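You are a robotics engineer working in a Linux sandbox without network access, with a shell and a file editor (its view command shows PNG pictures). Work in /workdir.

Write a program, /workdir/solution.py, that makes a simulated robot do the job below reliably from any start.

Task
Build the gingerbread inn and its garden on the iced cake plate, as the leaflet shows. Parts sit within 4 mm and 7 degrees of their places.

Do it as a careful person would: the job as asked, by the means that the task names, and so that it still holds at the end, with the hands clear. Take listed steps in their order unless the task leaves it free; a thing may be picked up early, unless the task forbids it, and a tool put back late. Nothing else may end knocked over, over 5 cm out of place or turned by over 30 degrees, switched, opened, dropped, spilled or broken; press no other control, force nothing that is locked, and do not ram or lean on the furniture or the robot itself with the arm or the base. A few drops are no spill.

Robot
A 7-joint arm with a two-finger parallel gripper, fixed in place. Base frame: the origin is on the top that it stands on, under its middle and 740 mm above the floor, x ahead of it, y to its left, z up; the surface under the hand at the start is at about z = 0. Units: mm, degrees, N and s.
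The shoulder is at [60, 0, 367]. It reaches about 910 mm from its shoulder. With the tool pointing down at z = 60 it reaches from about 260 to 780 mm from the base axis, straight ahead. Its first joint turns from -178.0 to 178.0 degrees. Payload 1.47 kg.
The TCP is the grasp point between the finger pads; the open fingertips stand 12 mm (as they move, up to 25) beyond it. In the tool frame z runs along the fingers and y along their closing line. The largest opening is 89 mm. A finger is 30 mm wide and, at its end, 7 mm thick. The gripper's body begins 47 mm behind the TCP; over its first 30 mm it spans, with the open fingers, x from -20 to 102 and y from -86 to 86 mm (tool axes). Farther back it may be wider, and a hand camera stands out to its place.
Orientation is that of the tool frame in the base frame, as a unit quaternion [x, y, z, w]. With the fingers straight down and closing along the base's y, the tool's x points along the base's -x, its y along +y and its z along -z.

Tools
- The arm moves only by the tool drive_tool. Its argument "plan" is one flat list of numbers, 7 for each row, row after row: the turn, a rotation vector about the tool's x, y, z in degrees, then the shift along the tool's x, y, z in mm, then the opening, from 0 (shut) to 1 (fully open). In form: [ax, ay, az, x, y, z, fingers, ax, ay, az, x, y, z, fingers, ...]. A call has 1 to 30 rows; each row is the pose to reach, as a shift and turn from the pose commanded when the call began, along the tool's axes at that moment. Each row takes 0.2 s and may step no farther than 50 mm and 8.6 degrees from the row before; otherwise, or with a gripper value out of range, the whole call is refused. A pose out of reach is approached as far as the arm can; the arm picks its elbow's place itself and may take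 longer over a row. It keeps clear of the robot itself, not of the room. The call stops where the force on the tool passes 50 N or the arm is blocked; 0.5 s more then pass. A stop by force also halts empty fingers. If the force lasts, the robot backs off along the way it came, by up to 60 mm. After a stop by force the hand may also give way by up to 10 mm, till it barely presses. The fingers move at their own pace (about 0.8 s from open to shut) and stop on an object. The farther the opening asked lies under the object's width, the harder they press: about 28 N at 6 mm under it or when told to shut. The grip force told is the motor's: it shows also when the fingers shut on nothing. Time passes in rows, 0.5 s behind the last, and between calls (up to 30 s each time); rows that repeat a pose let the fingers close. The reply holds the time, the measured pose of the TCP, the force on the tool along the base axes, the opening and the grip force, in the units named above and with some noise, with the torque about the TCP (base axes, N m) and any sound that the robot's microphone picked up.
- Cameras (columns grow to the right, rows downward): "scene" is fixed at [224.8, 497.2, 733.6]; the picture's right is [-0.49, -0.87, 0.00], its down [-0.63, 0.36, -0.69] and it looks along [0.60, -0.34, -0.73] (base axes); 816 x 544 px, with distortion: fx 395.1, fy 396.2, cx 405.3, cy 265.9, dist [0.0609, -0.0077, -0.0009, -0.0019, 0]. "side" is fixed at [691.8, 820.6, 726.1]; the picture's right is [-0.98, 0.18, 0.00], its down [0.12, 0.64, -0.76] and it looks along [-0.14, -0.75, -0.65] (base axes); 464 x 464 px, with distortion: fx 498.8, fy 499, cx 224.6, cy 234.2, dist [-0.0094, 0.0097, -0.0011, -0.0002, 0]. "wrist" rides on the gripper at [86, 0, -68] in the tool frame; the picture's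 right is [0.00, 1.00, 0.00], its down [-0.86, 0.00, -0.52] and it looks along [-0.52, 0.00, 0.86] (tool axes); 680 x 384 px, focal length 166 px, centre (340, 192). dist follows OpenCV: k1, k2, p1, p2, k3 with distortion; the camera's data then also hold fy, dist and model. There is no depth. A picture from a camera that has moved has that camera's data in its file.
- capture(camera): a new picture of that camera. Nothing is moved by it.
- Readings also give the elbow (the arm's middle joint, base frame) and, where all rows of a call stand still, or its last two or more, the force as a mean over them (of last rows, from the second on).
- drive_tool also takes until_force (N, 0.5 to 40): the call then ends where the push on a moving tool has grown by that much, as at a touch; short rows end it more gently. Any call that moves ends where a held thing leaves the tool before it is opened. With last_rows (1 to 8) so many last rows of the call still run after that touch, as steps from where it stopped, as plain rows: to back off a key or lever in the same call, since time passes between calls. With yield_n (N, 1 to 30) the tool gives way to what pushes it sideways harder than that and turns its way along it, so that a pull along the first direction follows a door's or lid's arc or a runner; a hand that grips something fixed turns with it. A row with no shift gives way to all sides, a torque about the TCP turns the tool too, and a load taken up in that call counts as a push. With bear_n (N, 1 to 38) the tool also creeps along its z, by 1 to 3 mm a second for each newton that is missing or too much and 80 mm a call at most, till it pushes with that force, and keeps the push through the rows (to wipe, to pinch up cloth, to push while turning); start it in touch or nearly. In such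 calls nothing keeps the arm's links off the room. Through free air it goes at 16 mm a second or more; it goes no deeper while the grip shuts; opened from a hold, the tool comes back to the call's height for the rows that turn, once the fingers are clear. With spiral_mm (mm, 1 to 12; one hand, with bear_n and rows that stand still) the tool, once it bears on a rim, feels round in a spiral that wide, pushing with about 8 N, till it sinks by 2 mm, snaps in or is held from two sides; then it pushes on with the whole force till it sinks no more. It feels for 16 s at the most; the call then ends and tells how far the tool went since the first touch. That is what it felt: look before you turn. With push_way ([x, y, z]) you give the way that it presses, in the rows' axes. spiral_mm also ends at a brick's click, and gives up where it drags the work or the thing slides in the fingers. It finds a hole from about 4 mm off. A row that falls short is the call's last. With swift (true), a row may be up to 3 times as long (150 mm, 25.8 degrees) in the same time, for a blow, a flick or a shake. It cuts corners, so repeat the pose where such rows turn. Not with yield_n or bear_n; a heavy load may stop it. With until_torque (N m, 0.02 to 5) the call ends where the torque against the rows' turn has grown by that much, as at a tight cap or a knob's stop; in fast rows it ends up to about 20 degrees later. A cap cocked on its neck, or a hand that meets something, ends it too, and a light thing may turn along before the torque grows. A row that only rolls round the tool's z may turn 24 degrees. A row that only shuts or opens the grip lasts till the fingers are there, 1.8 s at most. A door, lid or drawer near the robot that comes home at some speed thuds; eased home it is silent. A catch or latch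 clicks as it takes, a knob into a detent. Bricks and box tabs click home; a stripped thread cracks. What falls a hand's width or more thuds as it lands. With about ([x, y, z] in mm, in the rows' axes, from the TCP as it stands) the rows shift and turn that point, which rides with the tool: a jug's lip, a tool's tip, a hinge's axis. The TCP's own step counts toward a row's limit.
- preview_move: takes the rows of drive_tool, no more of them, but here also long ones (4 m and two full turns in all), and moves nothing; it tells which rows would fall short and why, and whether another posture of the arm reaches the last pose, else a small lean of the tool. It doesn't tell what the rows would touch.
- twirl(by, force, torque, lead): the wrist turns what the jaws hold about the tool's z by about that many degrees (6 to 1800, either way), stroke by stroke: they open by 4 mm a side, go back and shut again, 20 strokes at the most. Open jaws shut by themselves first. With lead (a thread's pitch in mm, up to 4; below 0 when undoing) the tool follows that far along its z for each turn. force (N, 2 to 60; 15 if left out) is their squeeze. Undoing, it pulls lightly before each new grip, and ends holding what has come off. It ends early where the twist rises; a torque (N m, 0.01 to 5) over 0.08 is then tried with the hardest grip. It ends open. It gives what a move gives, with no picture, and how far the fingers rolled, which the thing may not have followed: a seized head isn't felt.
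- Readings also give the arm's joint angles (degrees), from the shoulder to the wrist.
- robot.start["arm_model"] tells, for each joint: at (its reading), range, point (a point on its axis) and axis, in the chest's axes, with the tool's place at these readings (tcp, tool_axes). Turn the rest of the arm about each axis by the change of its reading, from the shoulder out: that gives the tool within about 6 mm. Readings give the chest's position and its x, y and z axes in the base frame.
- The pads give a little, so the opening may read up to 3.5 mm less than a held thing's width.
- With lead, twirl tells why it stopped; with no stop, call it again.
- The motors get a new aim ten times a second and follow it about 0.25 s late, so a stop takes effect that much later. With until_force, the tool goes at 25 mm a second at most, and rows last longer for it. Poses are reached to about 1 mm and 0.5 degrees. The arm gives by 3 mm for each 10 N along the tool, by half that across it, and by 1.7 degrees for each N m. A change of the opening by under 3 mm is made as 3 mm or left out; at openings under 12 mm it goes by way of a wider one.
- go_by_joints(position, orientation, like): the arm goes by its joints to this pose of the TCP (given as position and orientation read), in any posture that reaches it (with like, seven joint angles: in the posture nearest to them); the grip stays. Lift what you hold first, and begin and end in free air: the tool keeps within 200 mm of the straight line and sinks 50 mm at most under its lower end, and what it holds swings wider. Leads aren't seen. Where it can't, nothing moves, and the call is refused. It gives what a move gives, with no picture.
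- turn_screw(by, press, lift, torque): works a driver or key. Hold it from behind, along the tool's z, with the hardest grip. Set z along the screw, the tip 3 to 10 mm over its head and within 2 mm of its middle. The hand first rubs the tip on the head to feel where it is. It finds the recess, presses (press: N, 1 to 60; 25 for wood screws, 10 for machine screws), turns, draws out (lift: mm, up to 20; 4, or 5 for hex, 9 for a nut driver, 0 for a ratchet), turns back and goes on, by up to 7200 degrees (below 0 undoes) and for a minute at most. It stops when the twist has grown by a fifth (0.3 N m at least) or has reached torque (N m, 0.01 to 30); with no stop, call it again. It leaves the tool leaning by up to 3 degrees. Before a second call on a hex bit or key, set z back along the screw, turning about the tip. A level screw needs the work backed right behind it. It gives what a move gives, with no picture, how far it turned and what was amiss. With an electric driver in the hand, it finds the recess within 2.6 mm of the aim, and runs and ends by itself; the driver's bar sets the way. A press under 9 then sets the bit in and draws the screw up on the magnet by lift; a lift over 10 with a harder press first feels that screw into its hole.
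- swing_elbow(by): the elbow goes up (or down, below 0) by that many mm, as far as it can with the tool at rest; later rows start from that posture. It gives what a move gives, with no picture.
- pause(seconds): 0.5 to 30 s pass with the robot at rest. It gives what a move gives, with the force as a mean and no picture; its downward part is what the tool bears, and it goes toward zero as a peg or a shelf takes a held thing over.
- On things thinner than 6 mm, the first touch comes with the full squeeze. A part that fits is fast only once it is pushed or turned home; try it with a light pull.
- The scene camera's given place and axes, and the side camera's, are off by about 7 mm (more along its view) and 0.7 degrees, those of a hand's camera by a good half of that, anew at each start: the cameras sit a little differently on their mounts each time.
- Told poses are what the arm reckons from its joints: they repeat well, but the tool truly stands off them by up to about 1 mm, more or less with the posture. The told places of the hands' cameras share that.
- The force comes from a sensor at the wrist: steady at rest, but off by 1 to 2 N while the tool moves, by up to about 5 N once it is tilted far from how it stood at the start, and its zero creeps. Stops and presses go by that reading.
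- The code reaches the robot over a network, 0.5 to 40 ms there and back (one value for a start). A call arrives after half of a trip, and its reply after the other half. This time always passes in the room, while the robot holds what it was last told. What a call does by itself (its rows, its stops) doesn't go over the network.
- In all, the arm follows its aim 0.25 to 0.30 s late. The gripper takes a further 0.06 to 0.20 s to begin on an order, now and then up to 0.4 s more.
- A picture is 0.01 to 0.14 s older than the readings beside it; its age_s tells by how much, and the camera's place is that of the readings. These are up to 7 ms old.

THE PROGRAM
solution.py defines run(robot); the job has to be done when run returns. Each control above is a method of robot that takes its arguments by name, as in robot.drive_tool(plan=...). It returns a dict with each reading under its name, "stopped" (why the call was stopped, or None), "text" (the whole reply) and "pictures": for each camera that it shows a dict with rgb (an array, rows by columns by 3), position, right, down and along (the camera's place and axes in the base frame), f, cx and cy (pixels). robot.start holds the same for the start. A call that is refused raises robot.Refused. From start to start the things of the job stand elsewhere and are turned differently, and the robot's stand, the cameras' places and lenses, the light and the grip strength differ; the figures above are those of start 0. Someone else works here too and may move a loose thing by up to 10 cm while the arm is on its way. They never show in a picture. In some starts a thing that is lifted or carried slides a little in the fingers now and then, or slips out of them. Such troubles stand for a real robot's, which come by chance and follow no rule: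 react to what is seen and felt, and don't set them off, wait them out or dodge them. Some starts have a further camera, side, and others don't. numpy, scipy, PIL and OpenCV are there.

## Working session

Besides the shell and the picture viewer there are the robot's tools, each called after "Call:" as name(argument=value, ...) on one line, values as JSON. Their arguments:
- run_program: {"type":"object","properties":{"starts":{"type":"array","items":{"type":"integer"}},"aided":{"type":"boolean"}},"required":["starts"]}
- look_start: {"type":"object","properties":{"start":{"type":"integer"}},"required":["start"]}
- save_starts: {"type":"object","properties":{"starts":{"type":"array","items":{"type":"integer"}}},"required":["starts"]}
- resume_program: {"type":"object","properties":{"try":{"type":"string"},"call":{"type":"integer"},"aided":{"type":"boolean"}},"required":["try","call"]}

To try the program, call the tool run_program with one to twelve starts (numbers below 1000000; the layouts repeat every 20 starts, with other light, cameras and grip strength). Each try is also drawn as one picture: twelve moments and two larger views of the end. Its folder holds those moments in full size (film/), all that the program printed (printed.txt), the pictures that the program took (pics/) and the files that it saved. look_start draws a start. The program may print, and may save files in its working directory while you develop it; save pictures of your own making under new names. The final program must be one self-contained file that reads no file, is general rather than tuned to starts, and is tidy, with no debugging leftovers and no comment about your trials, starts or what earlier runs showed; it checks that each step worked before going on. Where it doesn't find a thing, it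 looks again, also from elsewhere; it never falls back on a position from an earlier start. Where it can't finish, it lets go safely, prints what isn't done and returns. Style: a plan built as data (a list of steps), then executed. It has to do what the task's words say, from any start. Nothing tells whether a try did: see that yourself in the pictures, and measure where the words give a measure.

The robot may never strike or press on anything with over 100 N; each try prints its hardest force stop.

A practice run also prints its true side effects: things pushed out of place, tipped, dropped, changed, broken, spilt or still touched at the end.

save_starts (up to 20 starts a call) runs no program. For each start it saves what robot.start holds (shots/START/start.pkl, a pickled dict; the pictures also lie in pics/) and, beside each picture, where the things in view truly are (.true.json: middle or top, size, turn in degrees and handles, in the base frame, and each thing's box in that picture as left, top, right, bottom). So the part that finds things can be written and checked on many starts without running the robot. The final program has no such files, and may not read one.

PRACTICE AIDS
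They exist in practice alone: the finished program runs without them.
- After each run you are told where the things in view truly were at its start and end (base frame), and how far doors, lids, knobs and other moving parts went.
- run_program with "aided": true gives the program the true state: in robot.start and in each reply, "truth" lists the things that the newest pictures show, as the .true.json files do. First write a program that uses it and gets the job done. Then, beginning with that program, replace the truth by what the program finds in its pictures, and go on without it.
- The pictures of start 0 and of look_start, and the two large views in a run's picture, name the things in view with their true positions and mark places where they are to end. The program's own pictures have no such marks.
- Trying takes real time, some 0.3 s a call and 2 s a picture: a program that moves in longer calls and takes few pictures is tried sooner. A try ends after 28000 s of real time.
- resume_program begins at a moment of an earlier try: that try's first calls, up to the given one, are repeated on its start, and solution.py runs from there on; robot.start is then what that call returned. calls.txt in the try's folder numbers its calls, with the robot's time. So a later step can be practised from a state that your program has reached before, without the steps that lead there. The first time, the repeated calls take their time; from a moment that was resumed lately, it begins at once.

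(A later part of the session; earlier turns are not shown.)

```bash
cd /workdir && ls -la && ls src && wc -l src/*.py dbg.py && cat mk.sh && cat src/a_geo.py src/b_kit.py
```

```text
total 58388
drwxr-xr-x 10 agent agent     4096 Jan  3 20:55 .
drwxr-xr-x 22 root  root      4096 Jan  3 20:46 ..
-rw-r--r--  1 agent agent     4389 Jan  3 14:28 P.json
drwxr-xr-x  2 agent agent     4096 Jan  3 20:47 __pycache__
-rw-r--r--  1 agent agent     1306 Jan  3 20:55 an.py
-rw-r--r--  1 agent agent     2972 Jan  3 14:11 ba.py
-rw-r--r--  1 agent agent 39968313 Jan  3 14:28 cal2.pkl
-rw-r--r--  1 agent agent 19592412 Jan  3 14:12 cal_002_start3.pkl
-rw-r--r--  1 agent agent     4812 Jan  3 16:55 dbg.py
-rw-r--r--  1 agent agent     2928 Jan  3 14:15 dev.py
-rw-r--r--  1 agent agent     2311 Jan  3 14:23 fitkit.py
-rw-r--r--  1 agent agent     1128 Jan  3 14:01 lay.py
-rw-r--r--  1 agent agent      116 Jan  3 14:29 load.py
-rw-r--r--  1 agent agent     5311 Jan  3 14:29 mfit.py
-rwxr-xr-x  1 agent agent      176 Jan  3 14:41 mk.sh
drwxr-xr-x  2 agent agent     4096 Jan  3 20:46 pics
-rw-r--r--  1 agent agent    24726 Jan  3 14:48 plan_all.txt
-rw-r--r--  1 agent agent     2136 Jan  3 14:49 rp.py
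drwxr-xr-x 34 agent agent     4096 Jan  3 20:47 runs
drwxr-xr-x 21 agent agent     4096 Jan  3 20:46 shots
-rw-r--r--  1 agent agent    60999 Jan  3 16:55 solution.py
drwxr-xr-x  2 agent agent     4096 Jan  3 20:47 src
drwxr-xr-x  2 agent agent     4096 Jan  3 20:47 src_old
drwxr-xr-x  3 agent agent     4096 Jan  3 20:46 start0
-rw-r--r--  1 agent agent     1262 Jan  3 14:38 t.py
-rw-r--r--  1 agent agent      636 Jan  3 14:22 t2.py
-rw-r--r--  1 agent agent      173 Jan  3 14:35 t3.py
-rw-r--r--  1 agent agent      428 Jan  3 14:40 t4.py
drwxr-xr-x  2 agent agent     4096 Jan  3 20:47 v
-rw-r--r--  1 agent agent     2166 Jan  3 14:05 x1.py
-rw-r--r--  1 agent agent     1595 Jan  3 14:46 x2.py
-rw-r--r--  1 agent agent     1621 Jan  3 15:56 x3.py
-rw-r--r--  1 agent agent     3852 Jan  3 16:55 x4.py
-rw-r--r--  1 agent agent     2275 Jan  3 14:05 xbase.py
a_geo.py
b_kit.py
c_vis.py
d_plan.py
e_arm.py
f_job.py
  128 src/a_geo.py
  165 src/b_kit.py
  338 src/c_vis.py
  229 src/d_plan.py
   81 src/e_arm.py
  195 src/f_job.py
   74 dbg.py
 1210 total
#!/bin/bash
cd /workdir
if [ "$1" = final ]; then cat src/*.py > solution.py; else cat src/*.py dbg.py > solution.py; fi
python3 -m py_compile solution.py && wc -l solution.py
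import collections
import functools
import itertools
import re

import cv2
import numpy as np
from scipy.spatial.transform import Rotation

# ---------------------------------------------------------------- poses

inv = np.linalg.inv
norm = np.linalg.norm
UP = np.array([0.0, 0.0, 1.0])


def shift(x=0.0, y=0.0, z=0.0):
    T = np.eye(4)
    T[:3, 3] = x, y, z
    return T


def turn(axis, degrees):
    i, j = {"x": (1, 2), "y": (2, 0), "z": (0, 1)}[axis]
    c, s = np.cos(np.radians(degrees)), np.sin(np.radians(degrees))
    T = np.eye(4)
    T[i, i], T[i, j], T[j, i], T[j, j] = c, -s, s, c
    return T


def from_six(v):
    """Pose from a rotation vector in degrees and a shift."""
    T = shift(*v[3:6])
    T[:3, :3] = cv2.Rodrigues(np.radians(np.asarray(v[:3], float)))[0]
    return T


def to_six(T):
    return np.r_[np.degrees(Rotation.from_matrix(T[:3, :3]).as_rotvec()), T[:3, 3]]


def apply(T, points):
    return np.asarray(points, float) @ T[:3, :3].T + T[:3, 3]


def apart(A, B):
    """Distance (mm) and angle (degrees) between two poses."""
    v = to_six(inv(A) @ B)
    return norm(v[3:]), norm(v[:3])


def blend(A, B, share):
    return A @ from_six(to_six(inv(A) @ B) * share)


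def heading(v):
    return np.degrees(np.arctan2(v[1], v[0]))


def wrap(degrees):
    return (degrees + 180.0) % 360.0 - 180.0


# ---------------------------------------------------------------- solids


class Shape:
    """A closed solid with flat faces, wound anticlockwise as seen from outside."""

    def __init__(self, points, faces):
        self.points = np.array(points, float)
        self.faces = [np.array(f) for f in faces]
        normals = [np.cross(p, np.roll(p, -1, 0)).sum(0) for p in (self.points[f] for f in self.faces)]
        self.normals = np.array([n / max(norm(n), 1e-9) for n in normals])
        self.anchors = np.array([self.points[f[0]] for f in self.faces])
        owner = {(f[i - 1], f[i]): k for k, f in enumerate(self.faces) for i in range(len(f))}
        self.edges = np.array([(a, b, k, owner[b, a]) for (a, b), k in owner.items() if a < b])
        self.creased = (self.normals[self.edges[:, 2]] * self.normals[self.edges[:, 3]]).sum(1) < 0.85


def slab(outline, y0, y1):
    """An outline in x and z, drawn out from y0 to y1."""
    o = np.array(outline, float)
    if (o[:, 0] * np.roll(o[:, 1], -1) - o[:, 1] * np.roll(o[:, 0], -1)).sum() < 0:
        o = o[::-1]
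    n = len(o)
    points = [(x, y, z) for y in (y0, y1) for x, z in o]
    sides = [(i, n + i, n + (i + 1) % n, (i + 1) % n) for i in range(n)]
    return Shape(points, [range(n), range(2 * n - 1, n - 1, -1)] + sides)


def box(x0, x1, y0, y1, z0, z1):
    return slab([(x0, z0), (x1, z0), (x1, z1), (x0, z1)], y0, y1)


def lathe(profile, n=20):
    """A profile of radii and heights, turned about z."""
    a = np.arange(n) * 2 * np.pi / n
    points = [(r * np.cos(t), r * np.sin(t), z) for r, z in profile for t in a]
    last = (len(profile) - 1) * n
    sides = [(k + i, k + (i + 1) % n, k + n + (i + 1) % n, k + n + i) for k in range(0, last, n) for i in range(n)]
    return Shape(points, [range(n - 1, -1, -1), range(last, last + n)] + sides)


def mirrored(half):
    return list(half) + [(-x, z) for x, z in reversed(half) if x > 0]


class Frame:
    """A pose that may ride on another one."""

    def __init__(self, local, parent=None):
        self.local, self.parent = local, parent

    @property
    def pose(self):
        return self.local if self.parent is None else self.parent.pose @ self.local

    def put(self, pose, parent):
        self.local, self.parent = inv(parent.pose) @ pose, parent


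class Body(Frame):
    """A solid at a pose, and what it is made of."""

    def __init__(self, name, shape, stuff, parent, local=np.eye(4)):
        super().__init__(local, parent)
        self.name, self.shape, self.stuff = name, shape, stuff


# ---------------------------------------------------------------- the kit
# The work frame lies on the table under the middle of the serving board's plate: x along the board
# from the house panels to the firs, y toward the leaflet, z up. A part's own frame has its origin
# under the middle of its foot, z up and y through its thickness.

BOARD_TOP, ICING_TOP = 14.0, 30.0
FIR_SIDE = [(30, 0), (30, 11), (18.4, 30.5), (24.5, 30.5), (13.6, 53.5), (18.7, 53.5), (10.4, 76)]
OUTLINES = {
    "wall": mirrored([(65, 0), (65, 60), (51.5, 60), (50, 57), (50, 29.5), (40, 29.5), (40, 57), (38.5, 60)]),
    "gable": mirrored([(48.5, 0), (50, 3), (50, 30.5), (60, 30.5), (60, 3), (61.5, 0), (75, 0), (75, 48.3),
                       (88.8, 64.5), (82.2, 70), (75.2, 61.4), (0, 125)]),
    "roof": mirrored([(62.5, 0), (62.5, 96)]),
    "split fir": mirrored(FIR_SIDE + [(6.5, 76), (5, 73), (5, 37.5)]),
    "pointed fir": mirrored([(5, 38), (5, 3), (6.5, 0)] + FIR_SIDE + [(0, 92)]),
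    "fence": mirrored([(40, 0), (40, 28), (32, 36), (24, 28), (16, 36), (8, 28), (0, 36)]),
    "sign": mirrored([(12, 0), (12, 11), (5.2, 21.5), (5.2, 35.5), (21, 35.5), (21, 61)]),
}
PROFILES = {
    "gumdrop": [(9, 0), (9, 11), (8.1, 15.4), (5.8, 19), (2.7, 20.9)],
    "stick": [(4.5, 0), (4.5, 60)],
    "ridge": [(5, -57), (5, 57)],
}
SHAPES = {kind: slab(outline, -4, 4) for kind, outline in OUTLINES.items()}
SHAPES.update({kind: lathe(profile) for kind, profile in PROFILES.items()})
SHAPES["ridge"] = Shape(apply(turn("y", 90), SHAPES["ridge"].points), SHAPES["ridge"].faces)
WIDTHS = dict(dict.fromkeys(OUTLINES, 8.0), gumdrop=18.0, stick=9.0, ridge=10.0)
ROUND = ("gumdrop", "stick")

# What the kit holds: kind, stuff, half the length of its holder on the board, and the holders' places.
CONTENTS = [
    ("wall", "biscuit", 30, [(-280, -166), (-280, -114)]),
    ("roof", "biscuit", 30, [(-280, -62), (-280, -10)]),
    ("gable", "biscuit", 30, [(-280, 42), (-280, 94)]),
    ("split fir", "fir", 20, [(225, 42), (325, 42)]),
    ("pointed fir", "fir", 25, [(225, 94), (325, 94)]),
    ("fence", "biscuit", 30, [(235, -62), (235, -10)]),
    ("sign", "biscuit", 12, [(335, -24)]),
    ("stick", "mint", 0, [(85, -170), (140, -170)]),
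    ("ridge", "mint", 0, [(285, -155)]),
    ("gumdrop", "yellow", 0, [(-135, -170)]),
    ("gumdrop", "orange", 0, [(-80, -170)]),
    ("gumdrop", "red", 0, [(-25, -170)]),
    ("gumdrop", "purple", 0, [(30, -170)]),
]

HOUSE_Y, EAVE_X, EAVE_Z, PITCH, RIDGE_Z = 35.5, 75.2, 91.4, 40.2, 158.7


def on_plate(x, y, yaw=0.0):
    return shift(x, y, ICING_TOP) @ turn("z", yaw)


def on_slope(side):
    """Where a roof lies on the gables, its foot against their lips."""
    return (shift(0, HOUSE_Y, 0) @ turn("z", 90 - 90 * side) @ shift(EAVE_X, 0, EAVE_Z)
            @ turn("y", PITCH - 90) @ shift(4, 0, 0) @ turn("z", 90))


# The leaflet's steps in their order: number, kind, stuff and the places on the plate.
LEAFLET = [
    (2, "wall", "biscuit", [on_plate(55, HOUSE_Y, 90), on_plate(-55, HOUSE_Y, 90)]),
    (3, "gable", "biscuit", [on_plate(0, HOUSE_Y + 45), on_plate(0, HOUSE_Y - 45)]),
    (4, "roof", "biscuit", [on_slope(1), on_slope(-1)]),
    (5, "ridge", "mint", [shift(0, HOUSE_Y, RIDGE_Z) @ turn("z", 90)]),
    (6, "split fir", "fir", [on_plate(-122, 45.5, 90), on_plate(122, 45.5, 90)]),
    (7, "pointed fir", "fir", [on_plate(-122, 45.5), on_plate(122, 45.5)]),
    (8, "gumdrop", "orange", [on_plate(87.5, -57.5)]),
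    (8, "gumdrop", "purple", [on_plate(35, -57.5)]),
    (8, "gumdrop", "yellow", [on_plate(-35, -57.5)]),
    (8, "gumdrop", "red", [on_plate(-87.5, -57.5)]),
    (9, "sign", "biscuit", [on_plate(128, -39.5)]),
    (10, "fence", "biscuit", [on_plate(-95, -95.5), on_plate(95, -95.5)]),
    (11, "stick", "mint", [on_plate(-28, -95.5), on_plate(28, -95.5)]),
]


def plate_solids(plate):
    """The plate with its path and the icing rails, stops and rings that take the parts."""
    solids = [Body("drum", box(-160, 160, -112, 112, BOARD_TOP, 28), "other", plate),
              Body("plate", box(-159, 159, -111, 111, 28, ICING_TOP), "icing", plate),
              Body("path", box(-13, 13, -111, -15.6, ICING_TOP, ICING_TOP + 0.3), "path", plate)]

    def rails(T, gap, thick, high, start, end):
        shape = slab([(gap, 0), (gap + thick, 0), (gap + thick, high), (gap + 2, high), (gap, high - 2.8)], start, end)
        solids.extend(Body("rail", shape, "icing", plate, T @ turn("z", a)) for a in (0, 180))

    def seat(T, spans, half):
        for start, end in spans:
            rails(T @ turn("z", 90), 4.7, 5.3, 8.7, start, end)
        rails(T, half + 1.1, 4.6, 7.7, -5.7, 5.7)

    ring = lathe([(13.4, 0), (13.4, 5), (11.1, 5), (9.6, 3), (9.6, 0.1)])
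    socket = lathe([(9.6, 0), (9.6, 13.2), (7.2, 13.2), (5, 9.2), (5, 0.1)])
    for _, kind, _, places in LEAFLET:
        for T in places:
            if kind in ("gumdrop", "stick"):
                solids.append(Body("rail", ring if kind == "gumdrop" else socket, "icing", plate, T))
            spans = {"wall": [(-32.5, 32.5)], "split fir": [(12.4, 27.7), (-27.7, -12.4)],
                     "fence": [(-29.7, 29.7)], "sign": [(-9.8, 9.8)]}.get(kind)
            if spans:
                seat(T, spans, max(x for x, z in OUTLINES[kind] if z == 0))
    return solids


def board_solids(board):
    """The table, the board and the holders on it."""
    solids = [Body("table", box(-430, 430, -235, 135, -5, 0), "wood", board),
              Body("board", box(-390, 390, -210, 119.5, 0, BOARD_TOP), "board", board)]
    for kind, _, half, places in CONTENTS:
        for x, y in places:
            T = shift(x, y, BOARD_TOP)
            shapes = []
            if half:
                shapes = [box(-half, half, 6, 10.7, 0, 12), box(-half, half, -10.7, -6, 0, 12)]
            elif kind == "stick":
                shapes = [lathe([(9.5, 0), (9.5, 12)])]
            elif kind == "ridge":
                shapes = [box(a - 4, a + 4, b, b + 5, 0, 16) for a in (-35, 35) for b in (-10.5, 5.5)]
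            solids += [Body("holder", shape, "board", board, T) for shape in shapes]
    return solids


class Part(Body):
    """A piece of the kit. It rides on the board, the hand or the plate; home is where the kit keeps it."""

    def __init__(self, kind, stuff, board, home):
        super().__init__(stuff + " gumdrop" if kind == "gumdrop" else kind, SHAPES[kind], stuff, board, home)
        self.kind, self.home, self.width = kind, home, WIDTHS[kind]


def kit_parts(board):
    return [Part(kind, stuff, board, shift(x, y, 29.5 if kind == "ridge" else BOARD_TOP))
            for kind, stuff, _, places in CONTENTS for x, y in places]


# ---------------------------------------------------------------- the hand

OPEN = 88.9
MOUNT = shift(85.92, -0.44, -68.35) @ turn("y", -31.14) @ turn("z", 90)


def fingertip(opening):
    """How far the fingertips stand beyond the TCP; they swing on links."""
    return np.sqrt(55.0 ** 2 - (opening / 2 - 10) ** 2) - 30.3


def hand_boxes(opening):
    """The hand as boxes in the tool frame: x, y and z limits, and the room that each should keep."""
    y, tip = opening / 2, fingertip(opening)
    finger = [(-15, 15, y, y + 6.3, tip - 40, tip, 1.0), (-10, 10, y, y + 12.4, tip - 40, tip - 12, 1.5),
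              (-15, 15, y, y + 17, tip - 54, tip - 39, 3.0), (-13, 13, y, y + 32, tip - 70, tip - 52, 3.0)]
    boxes = finger + [(x0, x1, -y1, -y0, z0, z1, room) for x0, x1, y0, y1, z0, z1, room in finger]
    return np.array(boxes + [(-20, 20, -62, 62, -80, -45, 5), (-40, 40, -62, 62, -150, -77, 6),
                             (20, 104, -23, 23, -105, -52, 6), (-48, 48, -48, 48, -290, -150, 12)], float)


def hand_solids(hand, opening):
    """The hand as its own camera sees it."""
    y, tip = opening / 2, fingertip(opening)
    shapes = [("finger", box(-15, 15, y, y + 6, tip - 38, tip)), ("other", box(-10, 10, y + 3, y + 13.5, tip - 40, tip - 10.5)),
              ("other", box(-16, 17, y - 0.5, y + 45, -70, tip - 36))]
    return ([Body("hand", shape, stuff, hand, turn("z", a)) for a in (0, 180) for stuff, shape in shapes]
            + [Body("hand", box(-20, 17, -80, 80, -80, -41), "other", hand)])
```

```bash
cd /workdir && cat src/c_vis.py
```

```text
# ---------------------------------------------------------------- pictures

# Each stuff's colour as log(red / green), log(blue / green) and a scaled log of its brightness.
COLOURS = {
    "board": (-0.38, -0.03, 0.0), "icing": (0.03, -0.08, 0.3), "wood": (0.24, -0.45, 0.25),
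    "path": (0.36, -0.72, 0.1), "biscuit": (0.66, -0.68, -0.1), "fir": (-0.55, -0.8, -0.1),
    "mint": (0.1, -0.12, 0.3), "red": (1.4, 0.0, 0.0), "yellow": (0.2, -1.6, 0.15),
    "purple": (0.6, 0.85, -0.05), "orange": (0.8, -1.0, 0.1), "finger": (0.03, -0.08, -0.45),
    "other": (0.1, -0.15, 0.2),
}
STUFFS = list(COLOURS)
PALETTE = np.array([COLOURS[s] for s in STUFFS])


def tints(rgb):
    log = np.log(np.maximum(rgb, 0) + 8.0)
    return np.stack([log[..., 0] - log[..., 1], log[..., 2] - log[..., 1], 0.1 * log.sum(-1) - 1.4], -1)


class View:
    """A picture with its camera. A hand camera sits on a mount, which rides on the tool as it then stood."""

    def __init__(self, picture, mount=None, opening=OPEN):
        self.rgb = np.asarray(picture["rgb"], np.float32)[..., :3]
        self.size = self.rgb.shape[1::-1]
        self.focal = np.array([picture["f"], picture.get("fy", picture["f"])], float)
        self.centre = np.array([picture["cx"], picture["cy"]], float) - 0.5
        self.dist = np.array(picture["dist"], float) if picture.get("dist") is not None else None
        told = shift(*picture["position"])
        told[:3, :3] = Rotation.from_matrix(np.array([picture[k] for k in ("right", "down", "along")]).T).as_matrix()
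        self.carrier = Frame(told @ inv(MOUNT) if mount else told)
        self.mount = mount or Frame(np.eye(4))
        self.hand = hand_solids(self.carrier, opening) if mount else []
        grid = np.dstack(np.meshgrid(np.arange(self.size[0]), np.arange(self.size[1]))).astype(np.float32)
        self.rays = ((grid - self.centre) / self.focal).astype(np.float32)
        if self.dist is not None:
            goal = self.rays.copy()
            for _ in range(6):
                self.rays += goal - self.bend(self.rays)

    @property
    def pose(self):
        """The camera's frame: right, down and along."""
        return self.carrier.pose @ self.mount.pose

    def bend(self, q):
        k1, k2, p1, p2, k3 = self.dist
        x, y = q[..., 0], q[..., 1]
        r2 = np.minimum(x * x + y * y, 2.5)
        gain = 1 + r2 * (k1 + r2 * (k2 + r2 * k3))
        return np.stack([x * gain + 2 * p1 * x * y + p2 * (r2 + 2 * x * x),
                         y * gain + p1 * (r2 + 2 * y * y) + 2 * p2 * x * y], -1)

    def pixels(self, points):
        """Pixels of points given in the camera's frame."""
        q = points[..., :2] / np.maximum(points[..., 2:], 1e-3)
        return (q if self.dist is None else self.bend(q)) * self.focal + self.centre

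    def project(self, points):
        return self.pixels(apply(inv(self.pose), points))

    def inside(self, uv, margin=1):
        return ((uv >= margin) & (uv <= np.array(self.size) - 1 - margin)).all(-1)

    def sample(self, uv, image=None):
        flat = uv.reshape(-1, uv.shape[-2], 2).astype(np.float32)
        image = self.rgb if image is None else image
        out = cv2.remap(image, flat, None, cv2.INTER_LINEAR, borderMode=cv2.BORDER_REPLICATE)
        return out.reshape(uv.shape[:-1] + image.shape[2:])

    def clip(self, polygon):
        """The part of a polygon (camera's frame) that lies in the picture's pyramid."""
        wide, high = 1.05 * np.array(self.size) / 2 / self.focal + 0.05
        for plane in ((1, 0, wide), (-1, 0, wide), (0, 1, high), (0, -1, high)):
            side = polygon @ plane
            if (side > 0).all():
                continue
            kept = []
            for i in range(len(polygon)):
                if side[i - 1] * side[i] < 0:
                    kept.append(polygon[i - 1] + (polygon[i] - polygon[i - 1]) * side[i - 1] / (side[i - 1] - side[i]))
                if side[i] > 0:
                    kept.append(polygon[i])
            if len(kept) < 3:
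                return None
            polygon = np.array(kept)
        return polygon

    def draw(self, bodies):
        """For each pixel the number of the body that shows there (or -1), and 1 / depth."""
        label = np.full(self.size[::-1], -1, np.int16)
        near = np.zeros(self.size[::-1], np.float32)
        back = inv(self.pose)
        for number, body in enumerate(bodies):
            T, shape = back @ body.pose, body.shape
            points = apply(T, shape.points)
            uv = self.pixels(points)
            seen = self.inside(uv, -10) & (points[:, 2] > 1)
            if not seen.any() and (points[:, 2].max() < 1 or np.ptp(shape.points, axis=0).max() < 70):
                continue
            normals = shape.normals @ T[:3, :3].T
            reach = (normals * apply(T, shape.anchors)).sum(1)
            for k in np.flatnonzero(reach < -1e-3):
                face = shape.faces[k]
                corners = uv[face]
                if not seen[face].all() or (self.dist is not None and np.ptp(corners, axis=0).max() > 120):
                    polygon = self.clip(points[face])
                    if polygon is None:
                        continue
                    polygon = np.linspace(polygon, np.roll(polygon, -1, 0), 6, False, axis=1).reshape(-1, 3)
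                    corners = self.pixels(polygon)
                x0, y0 = np.maximum(corners.min(0).astype(int), 0)
                x1, y1 = np.minimum(corners.max(0).astype(int) + 2, self.size)
                if x1 <= x0 or y1 <= y0:
                    continue
                mask = np.zeros((y1 - y0, x1 - x0), np.uint8)
                cv2.fillPoly(mask, [np.rint((corners - (x0, y0)) * 16).astype(np.int32)], 1, cv2.LINE_8, 4)
                n = normals[k] / reach[k]
                depth = np.minimum(self.rays[y0:y1, x0:x1] @ n[:2].astype(np.float32) + n[2],
                                   1 / max(points[face, 2].min(), 1))
                front = (mask > 0) & (depth > near[y0:y1, x0:x1])
                near[y0:y1, x0:x1][front] = depth[front]
                label[y0:y1, x0:x1][front] = number
        return label, near


def lookup(image, uv):
    x = np.clip(np.rint(uv[..., 0]).astype(int), 0, image.shape[1] - 1)
    y = np.clip(np.rint(uv[..., 1]).astype(int), 0, image.shape[0] - 1)
    return image[y, x]


class Edges:
    """Points on a body's visible edges in one view, each with the edge that the picture shows near it."""

    def __init__(self, view, bodies, number, drawn, reach, creases=False, spacing=3.0):
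        self.view, self.body = view, bodies[number]
        self.expected = 0
        if self.lay_out(bodies, number, drawn, creases, spacing):
            self.search(reach)
        else:
            self.points, self.seen, self.out, self.plain = np.zeros((0, 3)), np.zeros((0, 2)), np.zeros((0, 2)), np.zeros(0, bool)

    def lay_out(self, bodies, number, drawn, creases, spacing):
        view, shape = self.view, self.body.shape
        label, near = drawn
        T = inv(view.pose) @ self.body.pose
        eye = inv(T)[:3, 3]
        facing = (shape.normals * (eye - shape.anchors)).sum(1) > 0
        left, right = facing[shape.edges[:, 2]], facing[shape.edges[:, 3]]
        chosen = (left != right) | (left & right & shape.creased & creases)
        edges, rim, left = shape.edges[chosen], (left != right)[chosen], left[chosen]
        ends = np.where(left[:, None], edges[:, :2], edges[:, 1::-1])
        a, b = shape.points[ends[:, 0]], shape.points[ends[:, 1]]
        pa, pb = apply(T, a), apply(T, b)
        length = np.minimum(norm(view.pixels(pa) - view.pixels(pb), axis=1), 500)
        counts = (length / spacing + 0.7).astype(int)
        which = np.repeat(np.arange(len(edges)), counts)
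        if not len(which):
            return False
        share = (np.arange(len(which)) - (np.cumsum(counts) - counts)[which] + 0.5) / counts[which]
        seen = pa[which] + (pb - pa)[which] * share[:, None]
        uv = view.pixels(seen)
        along = view.pixels(seen + 1e-3 * (pb - pa)[which]) - uv
        along /= np.maximum(norm(along, axis=1), 1e-9)[:, None]
        out = np.c_[-along[:, 1], along[:, 0]]
        keep = view.inside(uv, 5) & (seen[:, 2] > 15)
        keep &= (lookup(label, uv - 1.5 * out) == number) & (lookup(label, uv - 0.4 * out) == number)
        beyond = lookup(label, uv + 2 * out)
        farthest = np.minimum(lookup(near, uv + 1.5 * out), lookup(near, uv))
        keep &= farthest * (0.975 * seen[:, 2] - 1) < 1
        stuffs = np.array([STUFFS.index(b.stuff) for b in bodies] + [-1])
        keep &= (stuffs[beyond] == stuffs[lookup(label, uv + 3.2 * out)]) & (beyond >= 0)
        keep &= stuffs[beyond] != STUFFS.index("other")
        self.step = PALETTE[stuffs[beyond]] - PALETTE[stuffs[number]]
        self.plain = norm(self.step, axis=1) < 0.2
        keep &= np.where(self.plain, creases, rim[which])
        self.points = (a[which] + (b - a)[which] * share[:, None])[keep]
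        self.uv, self.out, self.step, self.plain = uv[keep], out[keep], self.step[keep], self.plain[keep]
        self.expected = int((~self.plain).sum())
        return keep.any()

    def search(self, reach):
        """Finds the colour step by its hue, then places it to a fraction of a pixel by its steepest rise."""
        view, rows = self.view, np.arange(len(self.points))
        along = self.out[:, ::-1] * (1, -1)

        def profiles(middle, offsets):
            line = middle[:, None] + offsets[:, None] * self.out[:, None]
            return sum(view.sample(line + k * along[:, None]) for k in (-1, 0, 1)) / 3

        offsets = np.arange(-reach - 1.5, reach + 1.6, 0.5)
        tint = tints(profiles(self.uv, offsets))
        change = tint[:, 6:] - tint[:, :-6]
        size = np.maximum(norm(self.step, axis=1), 0.2)[:, None]
        rise = (change * self.step[:, None]).sum(-1) / size
        astray = np.sqrt(np.maximum((change ** 2).sum(-1) - rise ** 2, 0))
        score = (np.minimum(rise, 1.3 * size) - 0.4 * astray) / size
        best = np.argmax(score * (1 - 0.3 * (offsets[3:-3] / reach) ** 2), 1)
        found = self.plain | (score[rows, best] > 0.3)
        middle = self.uv + np.where(self.plain, 0, offsets[3:-3][best])[:, None] * self.out

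        offsets = np.arange(-2.5, 2.51, 0.25)
        line = profiles(middle, offsets)
        contrast = line[:, -4:].mean(1) - line[:, :4].mean(1)
        size = np.maximum(norm(contrast, axis=1), 1e-6)
        level = (line * contrast[:, None]).sum(-1) / size[:, None]
        slope = level[:, 4:] - level[:, :-4]
        peak = 2 + np.argmax(slope[:, 2:-2], 1)
        top = slope[rows, peak]
        weight = np.maximum(slope - 0.4 * top[:, None], 0) * (abs(np.arange(slope.shape[1]) - peak[:, None]) <= 4)
        place = (weight * offsets[2:-2]).sum(1) / np.maximum(weight.sum(1), 1e-6)
        found &= top > np.where(self.plain, 9, 5)
        self.seen = (middle + place[:, None] * self.out)[found]
        for name in ("points", "out", "plain"):
            setattr(self, name, getattr(self, name)[found])


class Marks:
    """The edge points of several bodies in one view, taken together in the frame that they ride on."""

    def __init__(self, view, frame, edges):
        self.view, self.frame = view, frame
        self.points = np.vstack([apply(inv(frame.pose) @ e.body.pose, e.points) for e in edges])
        self.seen, self.out, self.plain = (np.concatenate([getattr(e, k) for e in edges]) for k in ("seen", "out", "plain"))
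        self.expected = sum(e.expected for e in edges)

    def misfit(self):
        """Pixels from each edge point to the edge seen."""
        uv = self.view.pixels(apply(inv(self.view.pose) @ self.frame.pose, self.points))
        return ((uv - self.seen) * self.out).sum(1)

    def hits(self):
        return int((abs(self.misfit()[~self.plain]) < 1.2).sum())


def solve(misfit, spread, start, tolerance, rounds=3):
    """Robust least squares. misfit(x) is in pixels; spread is how far each x is expected to lie from 0."""
    x = np.array(start, float)
    for _ in range(rounds):
        r = misfit(x)
        J = np.array([(misfit(x + 1e-3 * e) - r) / 1e-3 for e in np.eye(len(x))]).T
        dx = np.zeros(len(x))
        for _ in range(8):
            w = 1 / (1 + ((r + J @ dx) / tolerance) ** 2) ** 2 / (1.5 * tolerance) ** 2
            H = J.T @ (J * w[:, None]) + np.diag(spread ** -2)
            dx = -np.linalg.solve(H, J.T @ (w * r) + x / spread ** 2)
        x += dx
        if abs(dx).max() < 0.05:
            break
    return x


def adjust(views, bodies, loose, reaches):
    """Moves the loose frames, each within its six spreads, till the bodies on them cover their edges in the
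    views. reaches are the search widths of the rounds, in pixels. Gives each frame's edge points found
    and expected."""
    frames, spread = list(loose), np.concatenate(list(loose.values())).astype(float)
    starts = [f.local for f in frames]

    def settle(x):
        for n, frame in enumerate(frames):
            frame.local = starts[n] @ from_six(x[6 * n:6 * n + 6])

    def misfit(x):
        settle(x)
        return np.concatenate([m.misfit() for m in marks] + [np.zeros(1)])

    x = np.zeros(len(spread))
    for reach in reaches:
        marks = []
        for view in views:
            shown = bodies + view.hand
            drawn = view.draw(shown)
            found = collections.defaultdict(list)
            for number in np.unique(drawn[0][drawn[0] >= 0]):
                body = shown[number]
                frame = body if isinstance(body, Part) else body.parent
                if frame in loose and body.name not in ("table", "hand") and body.stuff != "other":
                    found[frame].append(Edges(view, shown, number, drawn, reach, creases=reach <= 2))
            marks += [Marks(view, frame, edges) for frame, edges in found.items()]
        x = solve(misfit, spread, x, max(0.7, reach / 3))
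        settle(x)
    return {f: (sum(m.hits() for m in marks if m.frame is f), sum(m.expected for m in marks if m.frame is f))
            for f in frames}


def likeness(tint, stuff, width=0.16):
    return np.exp(-0.5 * (norm(tint - PALETTE[STUFFS.index(stuff)], axis=-1) / width) ** 2)


def map_of(views, grid, mark):
    """Lays the views over a grid of points; mark turns tints into values. Gives their mean and where it holds."""
    total, count = 0.0, 0.0
    for view in views:
        points = apply(inv(view.pose), grid)
        uv = view.pixels(points)
        seen = view.inside(uv) & (points[..., 2] > 0.3 * norm(points, axis=-1))
        if view.hand:
            seen &= lookup(view.draw(view.hand)[0], uv) < 0
        total = total + mark(tints(view.sample(uv, cv2.GaussianBlur(view.rgb, (0, 0), 1.0)))) * seen
        count = count + seen
    return (total / np.maximum(count, 1)).astype(np.float32), count > 0


def best_match(values, corner, step, pattern, radius, yaws):
    """Slides and turns pattern(x, y) over a map. Gives the best score (1 at most) and the pose in the plane."""
    half = int(radius / step) + 1
    x, y = np.meshgrid(*[np.arange(-half, half + 1) * step] * 2)
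    padded = cv2.copyMakeBorder(values, half, half, half, half, cv2.BORDER_CONSTANT)
    best = (-np.inf, None)
    for yaw in yaws:
        c, s = np.cos(np.radians(yaw)), np.sin(np.radians(yaw))
        template = pattern(c * x + s * y, c * y - s * x).astype(np.float32)
        _, score, _, (i, j) = cv2.minMaxLoc(cv2.matchTemplate(padded, template, cv2.TM_CCORR))
        if score / abs(template).sum() > best[0]:
            best = (score / abs(template).sum(), shift(corner[0] + i * step, corner[1] + j * step) @ turn("z", yaw))
    return best


def find_board(views):
    """The teal board with the white plate in it, anywhere on the table: a score and its pose."""
    step = 6.0
    x, y = np.meshgrid(np.arange(-500, 1100, step), np.arange(-1000, 1000, step))

    def teal(tint):
        return 2.0 * ((tint[..., 0] < -0.12) & (abs(tint[..., 1]) < 0.4)) - 1

    def pattern(x, y):
        def on(x1, y0, y1):
            return (abs(x) < x1) & (y > y0) & (y < y1)
        return np.select([on(160, -112, 112), on(390, -210, 119.5), on(430, -250, 160)], [-1, 1, -1], 0)

    values = map_of(views, np.dstack([x, y, np.full(x.shape, BOARD_TOP + 4)]), teal)[0]
    yaw = heading(best_match(values, (x.min(), y.min()), step, pattern, 500, range(0, 360, 6))[1][:, 0])
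    return best_match(values, (x.min(), y.min()), step, pattern, 500, yaw + np.arange(-5, 5.1, 1))
```

```bash
cd /workdir && cat src/d_plan.py src/e_arm.py
```

```text
# ---------------------------------------------------------------- reach, room and grips

ARM_SPAN, WRIST_BACK, WRIST_SIDE = 648.8, 246.8, 76.0
DOWN = turn("y", 180)


@functools.cache
def cloud(shape):
    """Points strewn over a solid's surface."""
    step = 3.0 if np.ptp(shape.points, axis=0).max() < 200 else 8.0
    points = [np.linspace(shape.points[a], shape.points[b], 2 + int(norm(shape.points[a] - shape.points[b]) / step))
              for a, b in shape.edges[:, :2]]
    for face, n in zip(shape.faces, shape.normals):
        corners = shape.points[face]
        u = np.cross(n, np.eye(3)[np.argmin(abs(n))])
        axes = np.array([u, np.cross(n, u)]) / norm(u)
        flat = (corners - corners[0]) @ axes.T / step
        low = np.floor(flat.min(0))
        if np.ptp(flat, axis=0).min() > 2.5:
            mask = np.zeros((np.ceil(flat.max(0)) - low + 1).astype(int)[::-1], np.uint8)
            cv2.fillPoly(mask, [np.rint((flat - low) * 16).astype(np.int32)], 1, cv2.LINE_8, 4)
            inner = np.argwhere(cv2.erode(mask, np.ones((3, 3)), borderValue=0))[:, ::-1]
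            points.append(corners[0] + (inner + low) * step @ axes)
    return thinned(np.vstack(points), 1.5)


def thinned(points, step):
    return points[np.unique(np.rint(points / step), axis=0, return_index=True)[1]]


def clouds(bodies):
    return np.vstack([apply(b.pose, cloud(b.shape)) for b in bodies if b.name != "table"])


def room_left(tool, boxes, points, most=8.0):
    """By how much boxes in the tool frame keep more than their due room from the points (below 0: too near)."""
    p = apply(inv(tool), points).astype(np.float32)
    for box_ in boxes:
        gaps = np.maximum(box_[0:6:2] - p, p - box_[1:6:2])
        widest = np.maximum(np.maximum(gaps[:, 0], gaps[:, 1]), gaps[:, 2])
        close = widest < most + box_[6]
        if close.any():
            most = min(most, (norm(np.maximum(gaps[close], 0), axis=1) + np.minimum(widest[close], 0)).min() - box_[6])
        if most < 0:
            break
    return most


def nearby(points, tool, radius=330.0):
    return points[norm(points - tool[:3, 3], axis=1) < radius]


class Reach:
    """What the arm can reach. Poses may come in stacks."""

    def __init__(self, shoulder):
        self.shoulder = np.asarray(shoulder, float)

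    def outward(self, position, axis):
        """The way from the shoulder to the wrist: its part along the tool's axis and its part across."""
        way = position - WRIST_BACK * axis - self.shoulder
        along = (way * axis).sum(-1)
        return along, way - along[..., None] * axis

    def stretch_left(self, tool):
        along, across = self.outward(tool[..., :3, 3], tool[..., :3, 2])
        return ARM_SPAN - np.hypot(along, norm(across, axis=-1) - WRIST_SIDE)

    def spare(self, tool):
        across = self.outward(tool[..., :3, 3], tool[..., :3, 2])[1]
        radius = norm((tool[..., :3, 3] - self.shoulder)[..., :2], axis=-1)
        return np.minimum(self.stretch_left(tool), np.minimum(norm(across, axis=-1) - 120, radius - 150))

    def roll(self, tool):
        """The last joint's angle with the elbow up: 0 where the camera is on the far side."""
        across = self.outward(tool[..., :3, 3], tool[..., :3, 2])[1]
        return np.degrees(np.arctan2(-(across * tool[..., :3, 1]).sum(-1), (across * tool[..., :3, 0]).sum(-1)))

    def posed(self, position, axis, roll):
        across = self.outward(position, axis)[1]
        T = shift(*position)
        x = across / norm(across)
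        T[:3, :3] = np.c_[x, np.cross(axis, x), axis]
        return T @ turn("z", roll)

    def between(self, A, B, share):
        """A pose on the straight way from A to B that never takes the last joint through its limit."""
        axis = (1 - share) * A[:3, 2] + share * B[:3, 2]
        return self.posed((1 - share) * A[:3, 3] + share * B[:3, 3], axis / norm(axis),
                          (1 - share) * self.roll(A) + share * self.roll(B))

    def within(self, tool, spare=6.0):
        """The pose drawn in toward the shoulder, or pushed out, as far as the arm needs."""
        way = (tool[:3, 3] - self.shoulder) * (1, 1, 0)
        for _ in range(150):
            if self.spare(tool) >= spare:
                break
            tool = shift(*(-2 if self.stretch_left(tool) < spare else 2) * way / norm(way)) @ tool
        return tool

    def strain(self, tools):
        """A cost for a row of poses near the arm's limits; infinite beyond them."""
        spare, roll = self.spare(tools).min(0), abs(self.roll(tools)).max(0)
        cost = np.maximum(0, 30 - spare) ** 2 / 40 + np.maximum(0, roll - 115) ** 2 / 100
        return np.where((spare < 4) | (roll > 155), np.inf, cost)


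def silhouette(kind):
    """The part as the finger pads meet it: points 1.5 mm apart in its x and z."""
    outline = OUTLINES.get(kind) or {"gumdrop": mirrored([(9, 0), (9, 12)]), "stick": mirrored([(4.5, 0), (4.5, 60)]),
                                     "ridge": mirrored([(57, -1.5), (57, 1.5)])}[kind]
    outline = np.array(outline, np.float32)
    grid = np.array([(x, z) for x in np.arange(-89.25, 90, 1.5) for z in np.arange(-0.75, 125, 1.5)])
    return grid[[cv2.pointPolygonTest(outline, (float(x), float(z)), False) > 0 for x, z in grid]]


def grip_at(kind, x, z, lean, flip):
    """The tool in the part's frame, with the middle of the fingertips at x, z."""
    return shift(x, 0, z) @ turn("y", lean) @ turn("z", 180 * flip) @ DOWN @ shift(0, 0, -fingertip(WIDTHS[kind]))


@functools.cache
def grips(kind):
    """Ways to hold a part by its faces: their costs and the tool's poses in the part's frame."""
    flesh = silhouette(kind)
    middle, half, top = flesh.mean(0), flesh[:, 0].max(), flesh[:, 1].max()
    enough = {"gumdrop": 60, "stick": 150, "ridge": 80, "split fir": 330, "pointed fir": 150, "sign": 450}.get(kind, 480)
    xs = {"gumdrop": np.arange(-9, 10, 3), "stick": np.arange(-9, 10, 3), "pointed fir": np.arange(-24, 25, 3)}
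    zs = {"gumdrop": np.arange(6.5, 14, 1.0), "ridge": np.arange(-4, 4, 1.0), "pointed fir": np.arange(53.5, 85, 1.5)}
    xs, zs = xs.get(kind, np.arange(-60, 61, 6)), zs.get(kind, np.arange(top - 36, top - 6, 3.0))
    costs, poses = [], []
    for lean in range(-60, 61, 6):
        s, c = np.sin(np.radians(lean)), np.cos(np.radians(lean))
        for x, z in itertools.product(xs[abs(xs) < half + 6], zs):
            across, depth = ((flesh - (x, z)) @ [[c, s], [-s, c]]).T
            touched = (abs(across) < 14.5) & (depth > 1) & (depth < 36)
            area = touched.sum() * 2.25
            if area < 0.55 * enough or (depth[abs(across) < 22] > 44).any():
                continue
            cost = (abs(lean) / 4 + (lean / 16) ** 2 + abs(flesh[touched, 0].mean() - middle[0]) / 4
                    + abs(across[touched].mean()) / 3 + 25 * max(0, 1 - area / enough) + 4 * max(0, area / enough - 1.25))
            for flip in (0,) if kind in ROUND else (0, 1):
                costs.append(cost)
                poses.append(grip_at(kind, x, z, lean, flip))
    return np.array(costs), np.array(poses)


def spins(kind):
    """Turns after which a part looks the same."""
    return np.array([turn("z", a) for a in range(0, 360, 15 if kind in ROUND else 180)])


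def raised(T, by):
    return shift(0, 0, by) @ T


def backed(T, by):
    return T @ shift(0, 0, -by)


def let_go_at(kind, place, grip, second):
    """Where a part is when the fingers open. A roof is let go with its top a little lifted, the second one
    by the finger's thickness; the long stick is let go just over its groove."""
    if kind == "roof":
        inner = -4.0 * np.sign(place[2, 1])
        return place @ shift(0, inner, 0) @ turn("x", np.sign(inner) * (9.5 if second else 2.0)) @ shift(0, -inner, 0)
    if kind == "ridge":
        tip = fingertip(WIDTHS[kind])
        lowest = (place @ grip @ [(-15, 15), (0, 0), (tip, tip), (1, 1)])[..., 2, :].min(-1)
        return place + (place[2, 3] + 2.0 - lowest)[..., None, None] * (shift(0, 0, 1) - np.eye(4))
    return place


def openings(kind):
    """The fingers' opening for going over a part, and for letting go of it."""
    return WIDTHS[kind] + 14, WIDTHS[kind] + (5 if kind == "roof" else 7)


Grip = collections.namedtuple("Grip", "cost source place tool")


def choose_grip(reach, kind, source, place, before, after, second=False):
    """The best grip that takes a part from source to place, or None. Source and place come back turned as
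    that grip needs them. before and after are the points to keep off, at the pick and at the place."""
    costs, tools = grips(kind)
    sources, places = source @ spins(kind), place @ spins(kind)
    picks = sources[:, None] @ tools
    drops = np.array([let_go_at(kind, T, tools, second) @ tools for T in places])
    picks = np.array([picks, raised(picks, 25), raised(picks, 70)])
    drops = np.array([drops, raised(drops, 25), raised(drops, 70), backed(drops, 30)])
    pick_strain, drop_strain = reach.strain(picks), reach.strain(drops)
    wide, ajar = (hand_boxes(opening) for opening in openings(kind))
    before, after = nearby(before, source, 400), nearby(after, place, 400)

    def cheapest(strains, poses, limit, boxes, points):
        chosen = (limit, None)
        for spin in np.argsort(strains):
            if strains[spin] >= chosen[0]:
                break
            room = 3.0
            for T in poses[:, spin]:
                room = room_left(T, boxes, points, room) if room >= 0 else room
            if room >= 0 and strains[spin] + 3 - room < chosen[0]:
                chosen = (strains[spin] + 3 - room, spin)
        return chosen

    best, limit = None, np.inf
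    least = costs + pick_strain.min(0) + drop_strain.min(0)
    for n in np.argsort(least):
        if least[n] >= limit - 0.5:
            break
        drop_cost, drop = cheapest(drop_strain[:, n], drops[:, :, n], limit - costs[n] - pick_strain[:, n].min(), ajar, after)
        if drop is None:
            continue
        pick_cost, pick = cheapest(pick_strain[:, n], picks[:, :, n], limit - costs[n] - drop_cost, wide, before)
        if pick is not None:
            limit = costs[n] + pick_cost + drop_cost
            best = Grip(limit, sources[pick], places[drop], tools[n])
    return best


def surroundings(board):
    """Points for where the leaflet may stand behind the board, and for the robot's own stand."""
    x, z = np.meshgrid(np.arange(-330, 380, 12.0), np.arange(0, 272, 10.0))
    leaflet = apply(board, np.c_[x.ravel(), 130 + 0.577 * z.ravel(), z.ravel()])
    x, y = np.meshgrid(np.arange(-120, 190, 12.0), np.arange(-150, 151, 12.0))
    return np.vstack([leaflet, np.c_[x.ravel(), y.ravel(), np.full(x.size, 100.0)]])


# ---------------------------------------------------------------- the arm


class Arm:
    """Moves and readings. Rows are reckoned from aim: where the tool stands, on average, for the pose last
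    commanded. That takes out the arm's sag without chasing its scatter."""

    def __init__(self, robot):
        self.robot, self.hand, self.mount = robot, Frame(np.eye(4)), Frame(MOUNT)
        self.opening = OPEN
        self.read(robot.start)
        self.aim = self.tool

    def read(self, reply):
        self.hand.local = shift(*reply["position"])
        self.hand.local[:3, :3] = Rotation.from_quat(reply["orientation"]).as_matrix()
        self.width, self.squeeze = reply["grip_width"], reply["gripper_force"]
        self.force = np.array(reply["contact_force"], float)
        self.stopped = reply["stopped"] or ("out of reach" if "out of reach" in reply["text"] else None)

    @property
    def tool(self):
        return self.hand.local

    def drive(self, poses, **guard):
        """One row for each pose. True if the arm got through them."""
        for first in range(0, len(poses), 30):
            part = poses[first:first + 30]
            rows = [np.r_[to_six(inv(self.aim) @ T), self.opening / OPEN] for T in part]
            self.read(self.robot.drive_tool(plan=np.ravel(rows).tolist(), **guard))
            trust = 1.0 if self.stopped else 0.4 if apart(self.aim, part[-1])[0] < 100 else 0.7
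            self.aim = blend(part[-1], self.tool, trust)
            if self.stopped:
                return False
        return True

    def follow(self, legs, pace=36.0, rest=2, **guard):
        """Goes through each leg's poses at up to pace mm a row, gently at the legs' ends."""
        rows, last = [], self.aim
        for leg in legs:
            poses = [last] + list(leg)
            lengths = np.r_[0, np.cumsum([max(mm / pace, degrees / 7.0, 1e-6) for mm, degrees in map(apart, poses, poses[1:])])]
            steps = np.ones(max(1, int(np.ceil(lengths[-1] + (pace > 10)))))
            steps[[0, -1]] = 0.5 if pace > 10 else 1
            for at in np.cumsum(steps) / steps.sum() * lengths[-1]:
                n = min(np.searchsorted(lengths, at) - 1, len(poses) - 2)
                rows.append(blend(poses[n], poses[n + 1], (at - lengths[n]) / (lengths[n + 1] - lengths[n])))
            last = poses[-1]
        return self.drive(rows + [last] * rest, **guard)

    def move(self, goal, **how):
        return self.follow([[goal]], **how)

    def feel(self, goal, force, pace=2.0):
        """Creeps to the goal and stops at a touch. True if it got there."""
        return self.move(goal, pace=pace, rest=1, until_force=force)

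    def fingers(self, opening):
        self.opening = opening
        return self.drive([self.aim] * 3)

    def pinch(self, width):
        """A light hold on a brittle thing. The jaws press hard once they are told a millimetre under its width,
        so they are told less than that, and close anew till they come to rest with a small squeeze."""
        for _ in range(14):
            self.opening = width - 0.75
            self.drive([self.aim])
            if self.squeeze > 2.3:
                break
            self.opening = width + 6
            self.drive([self.aim])

    def look(self, camera="wrist"):
        picture = self.robot.capture(camera=camera)["pictures"][camera]
        if camera != "wrist":
            return View(picture)
        view = View(picture, self.mount, self.width)
        self.hand.local = view.carrier.local
        return view
```

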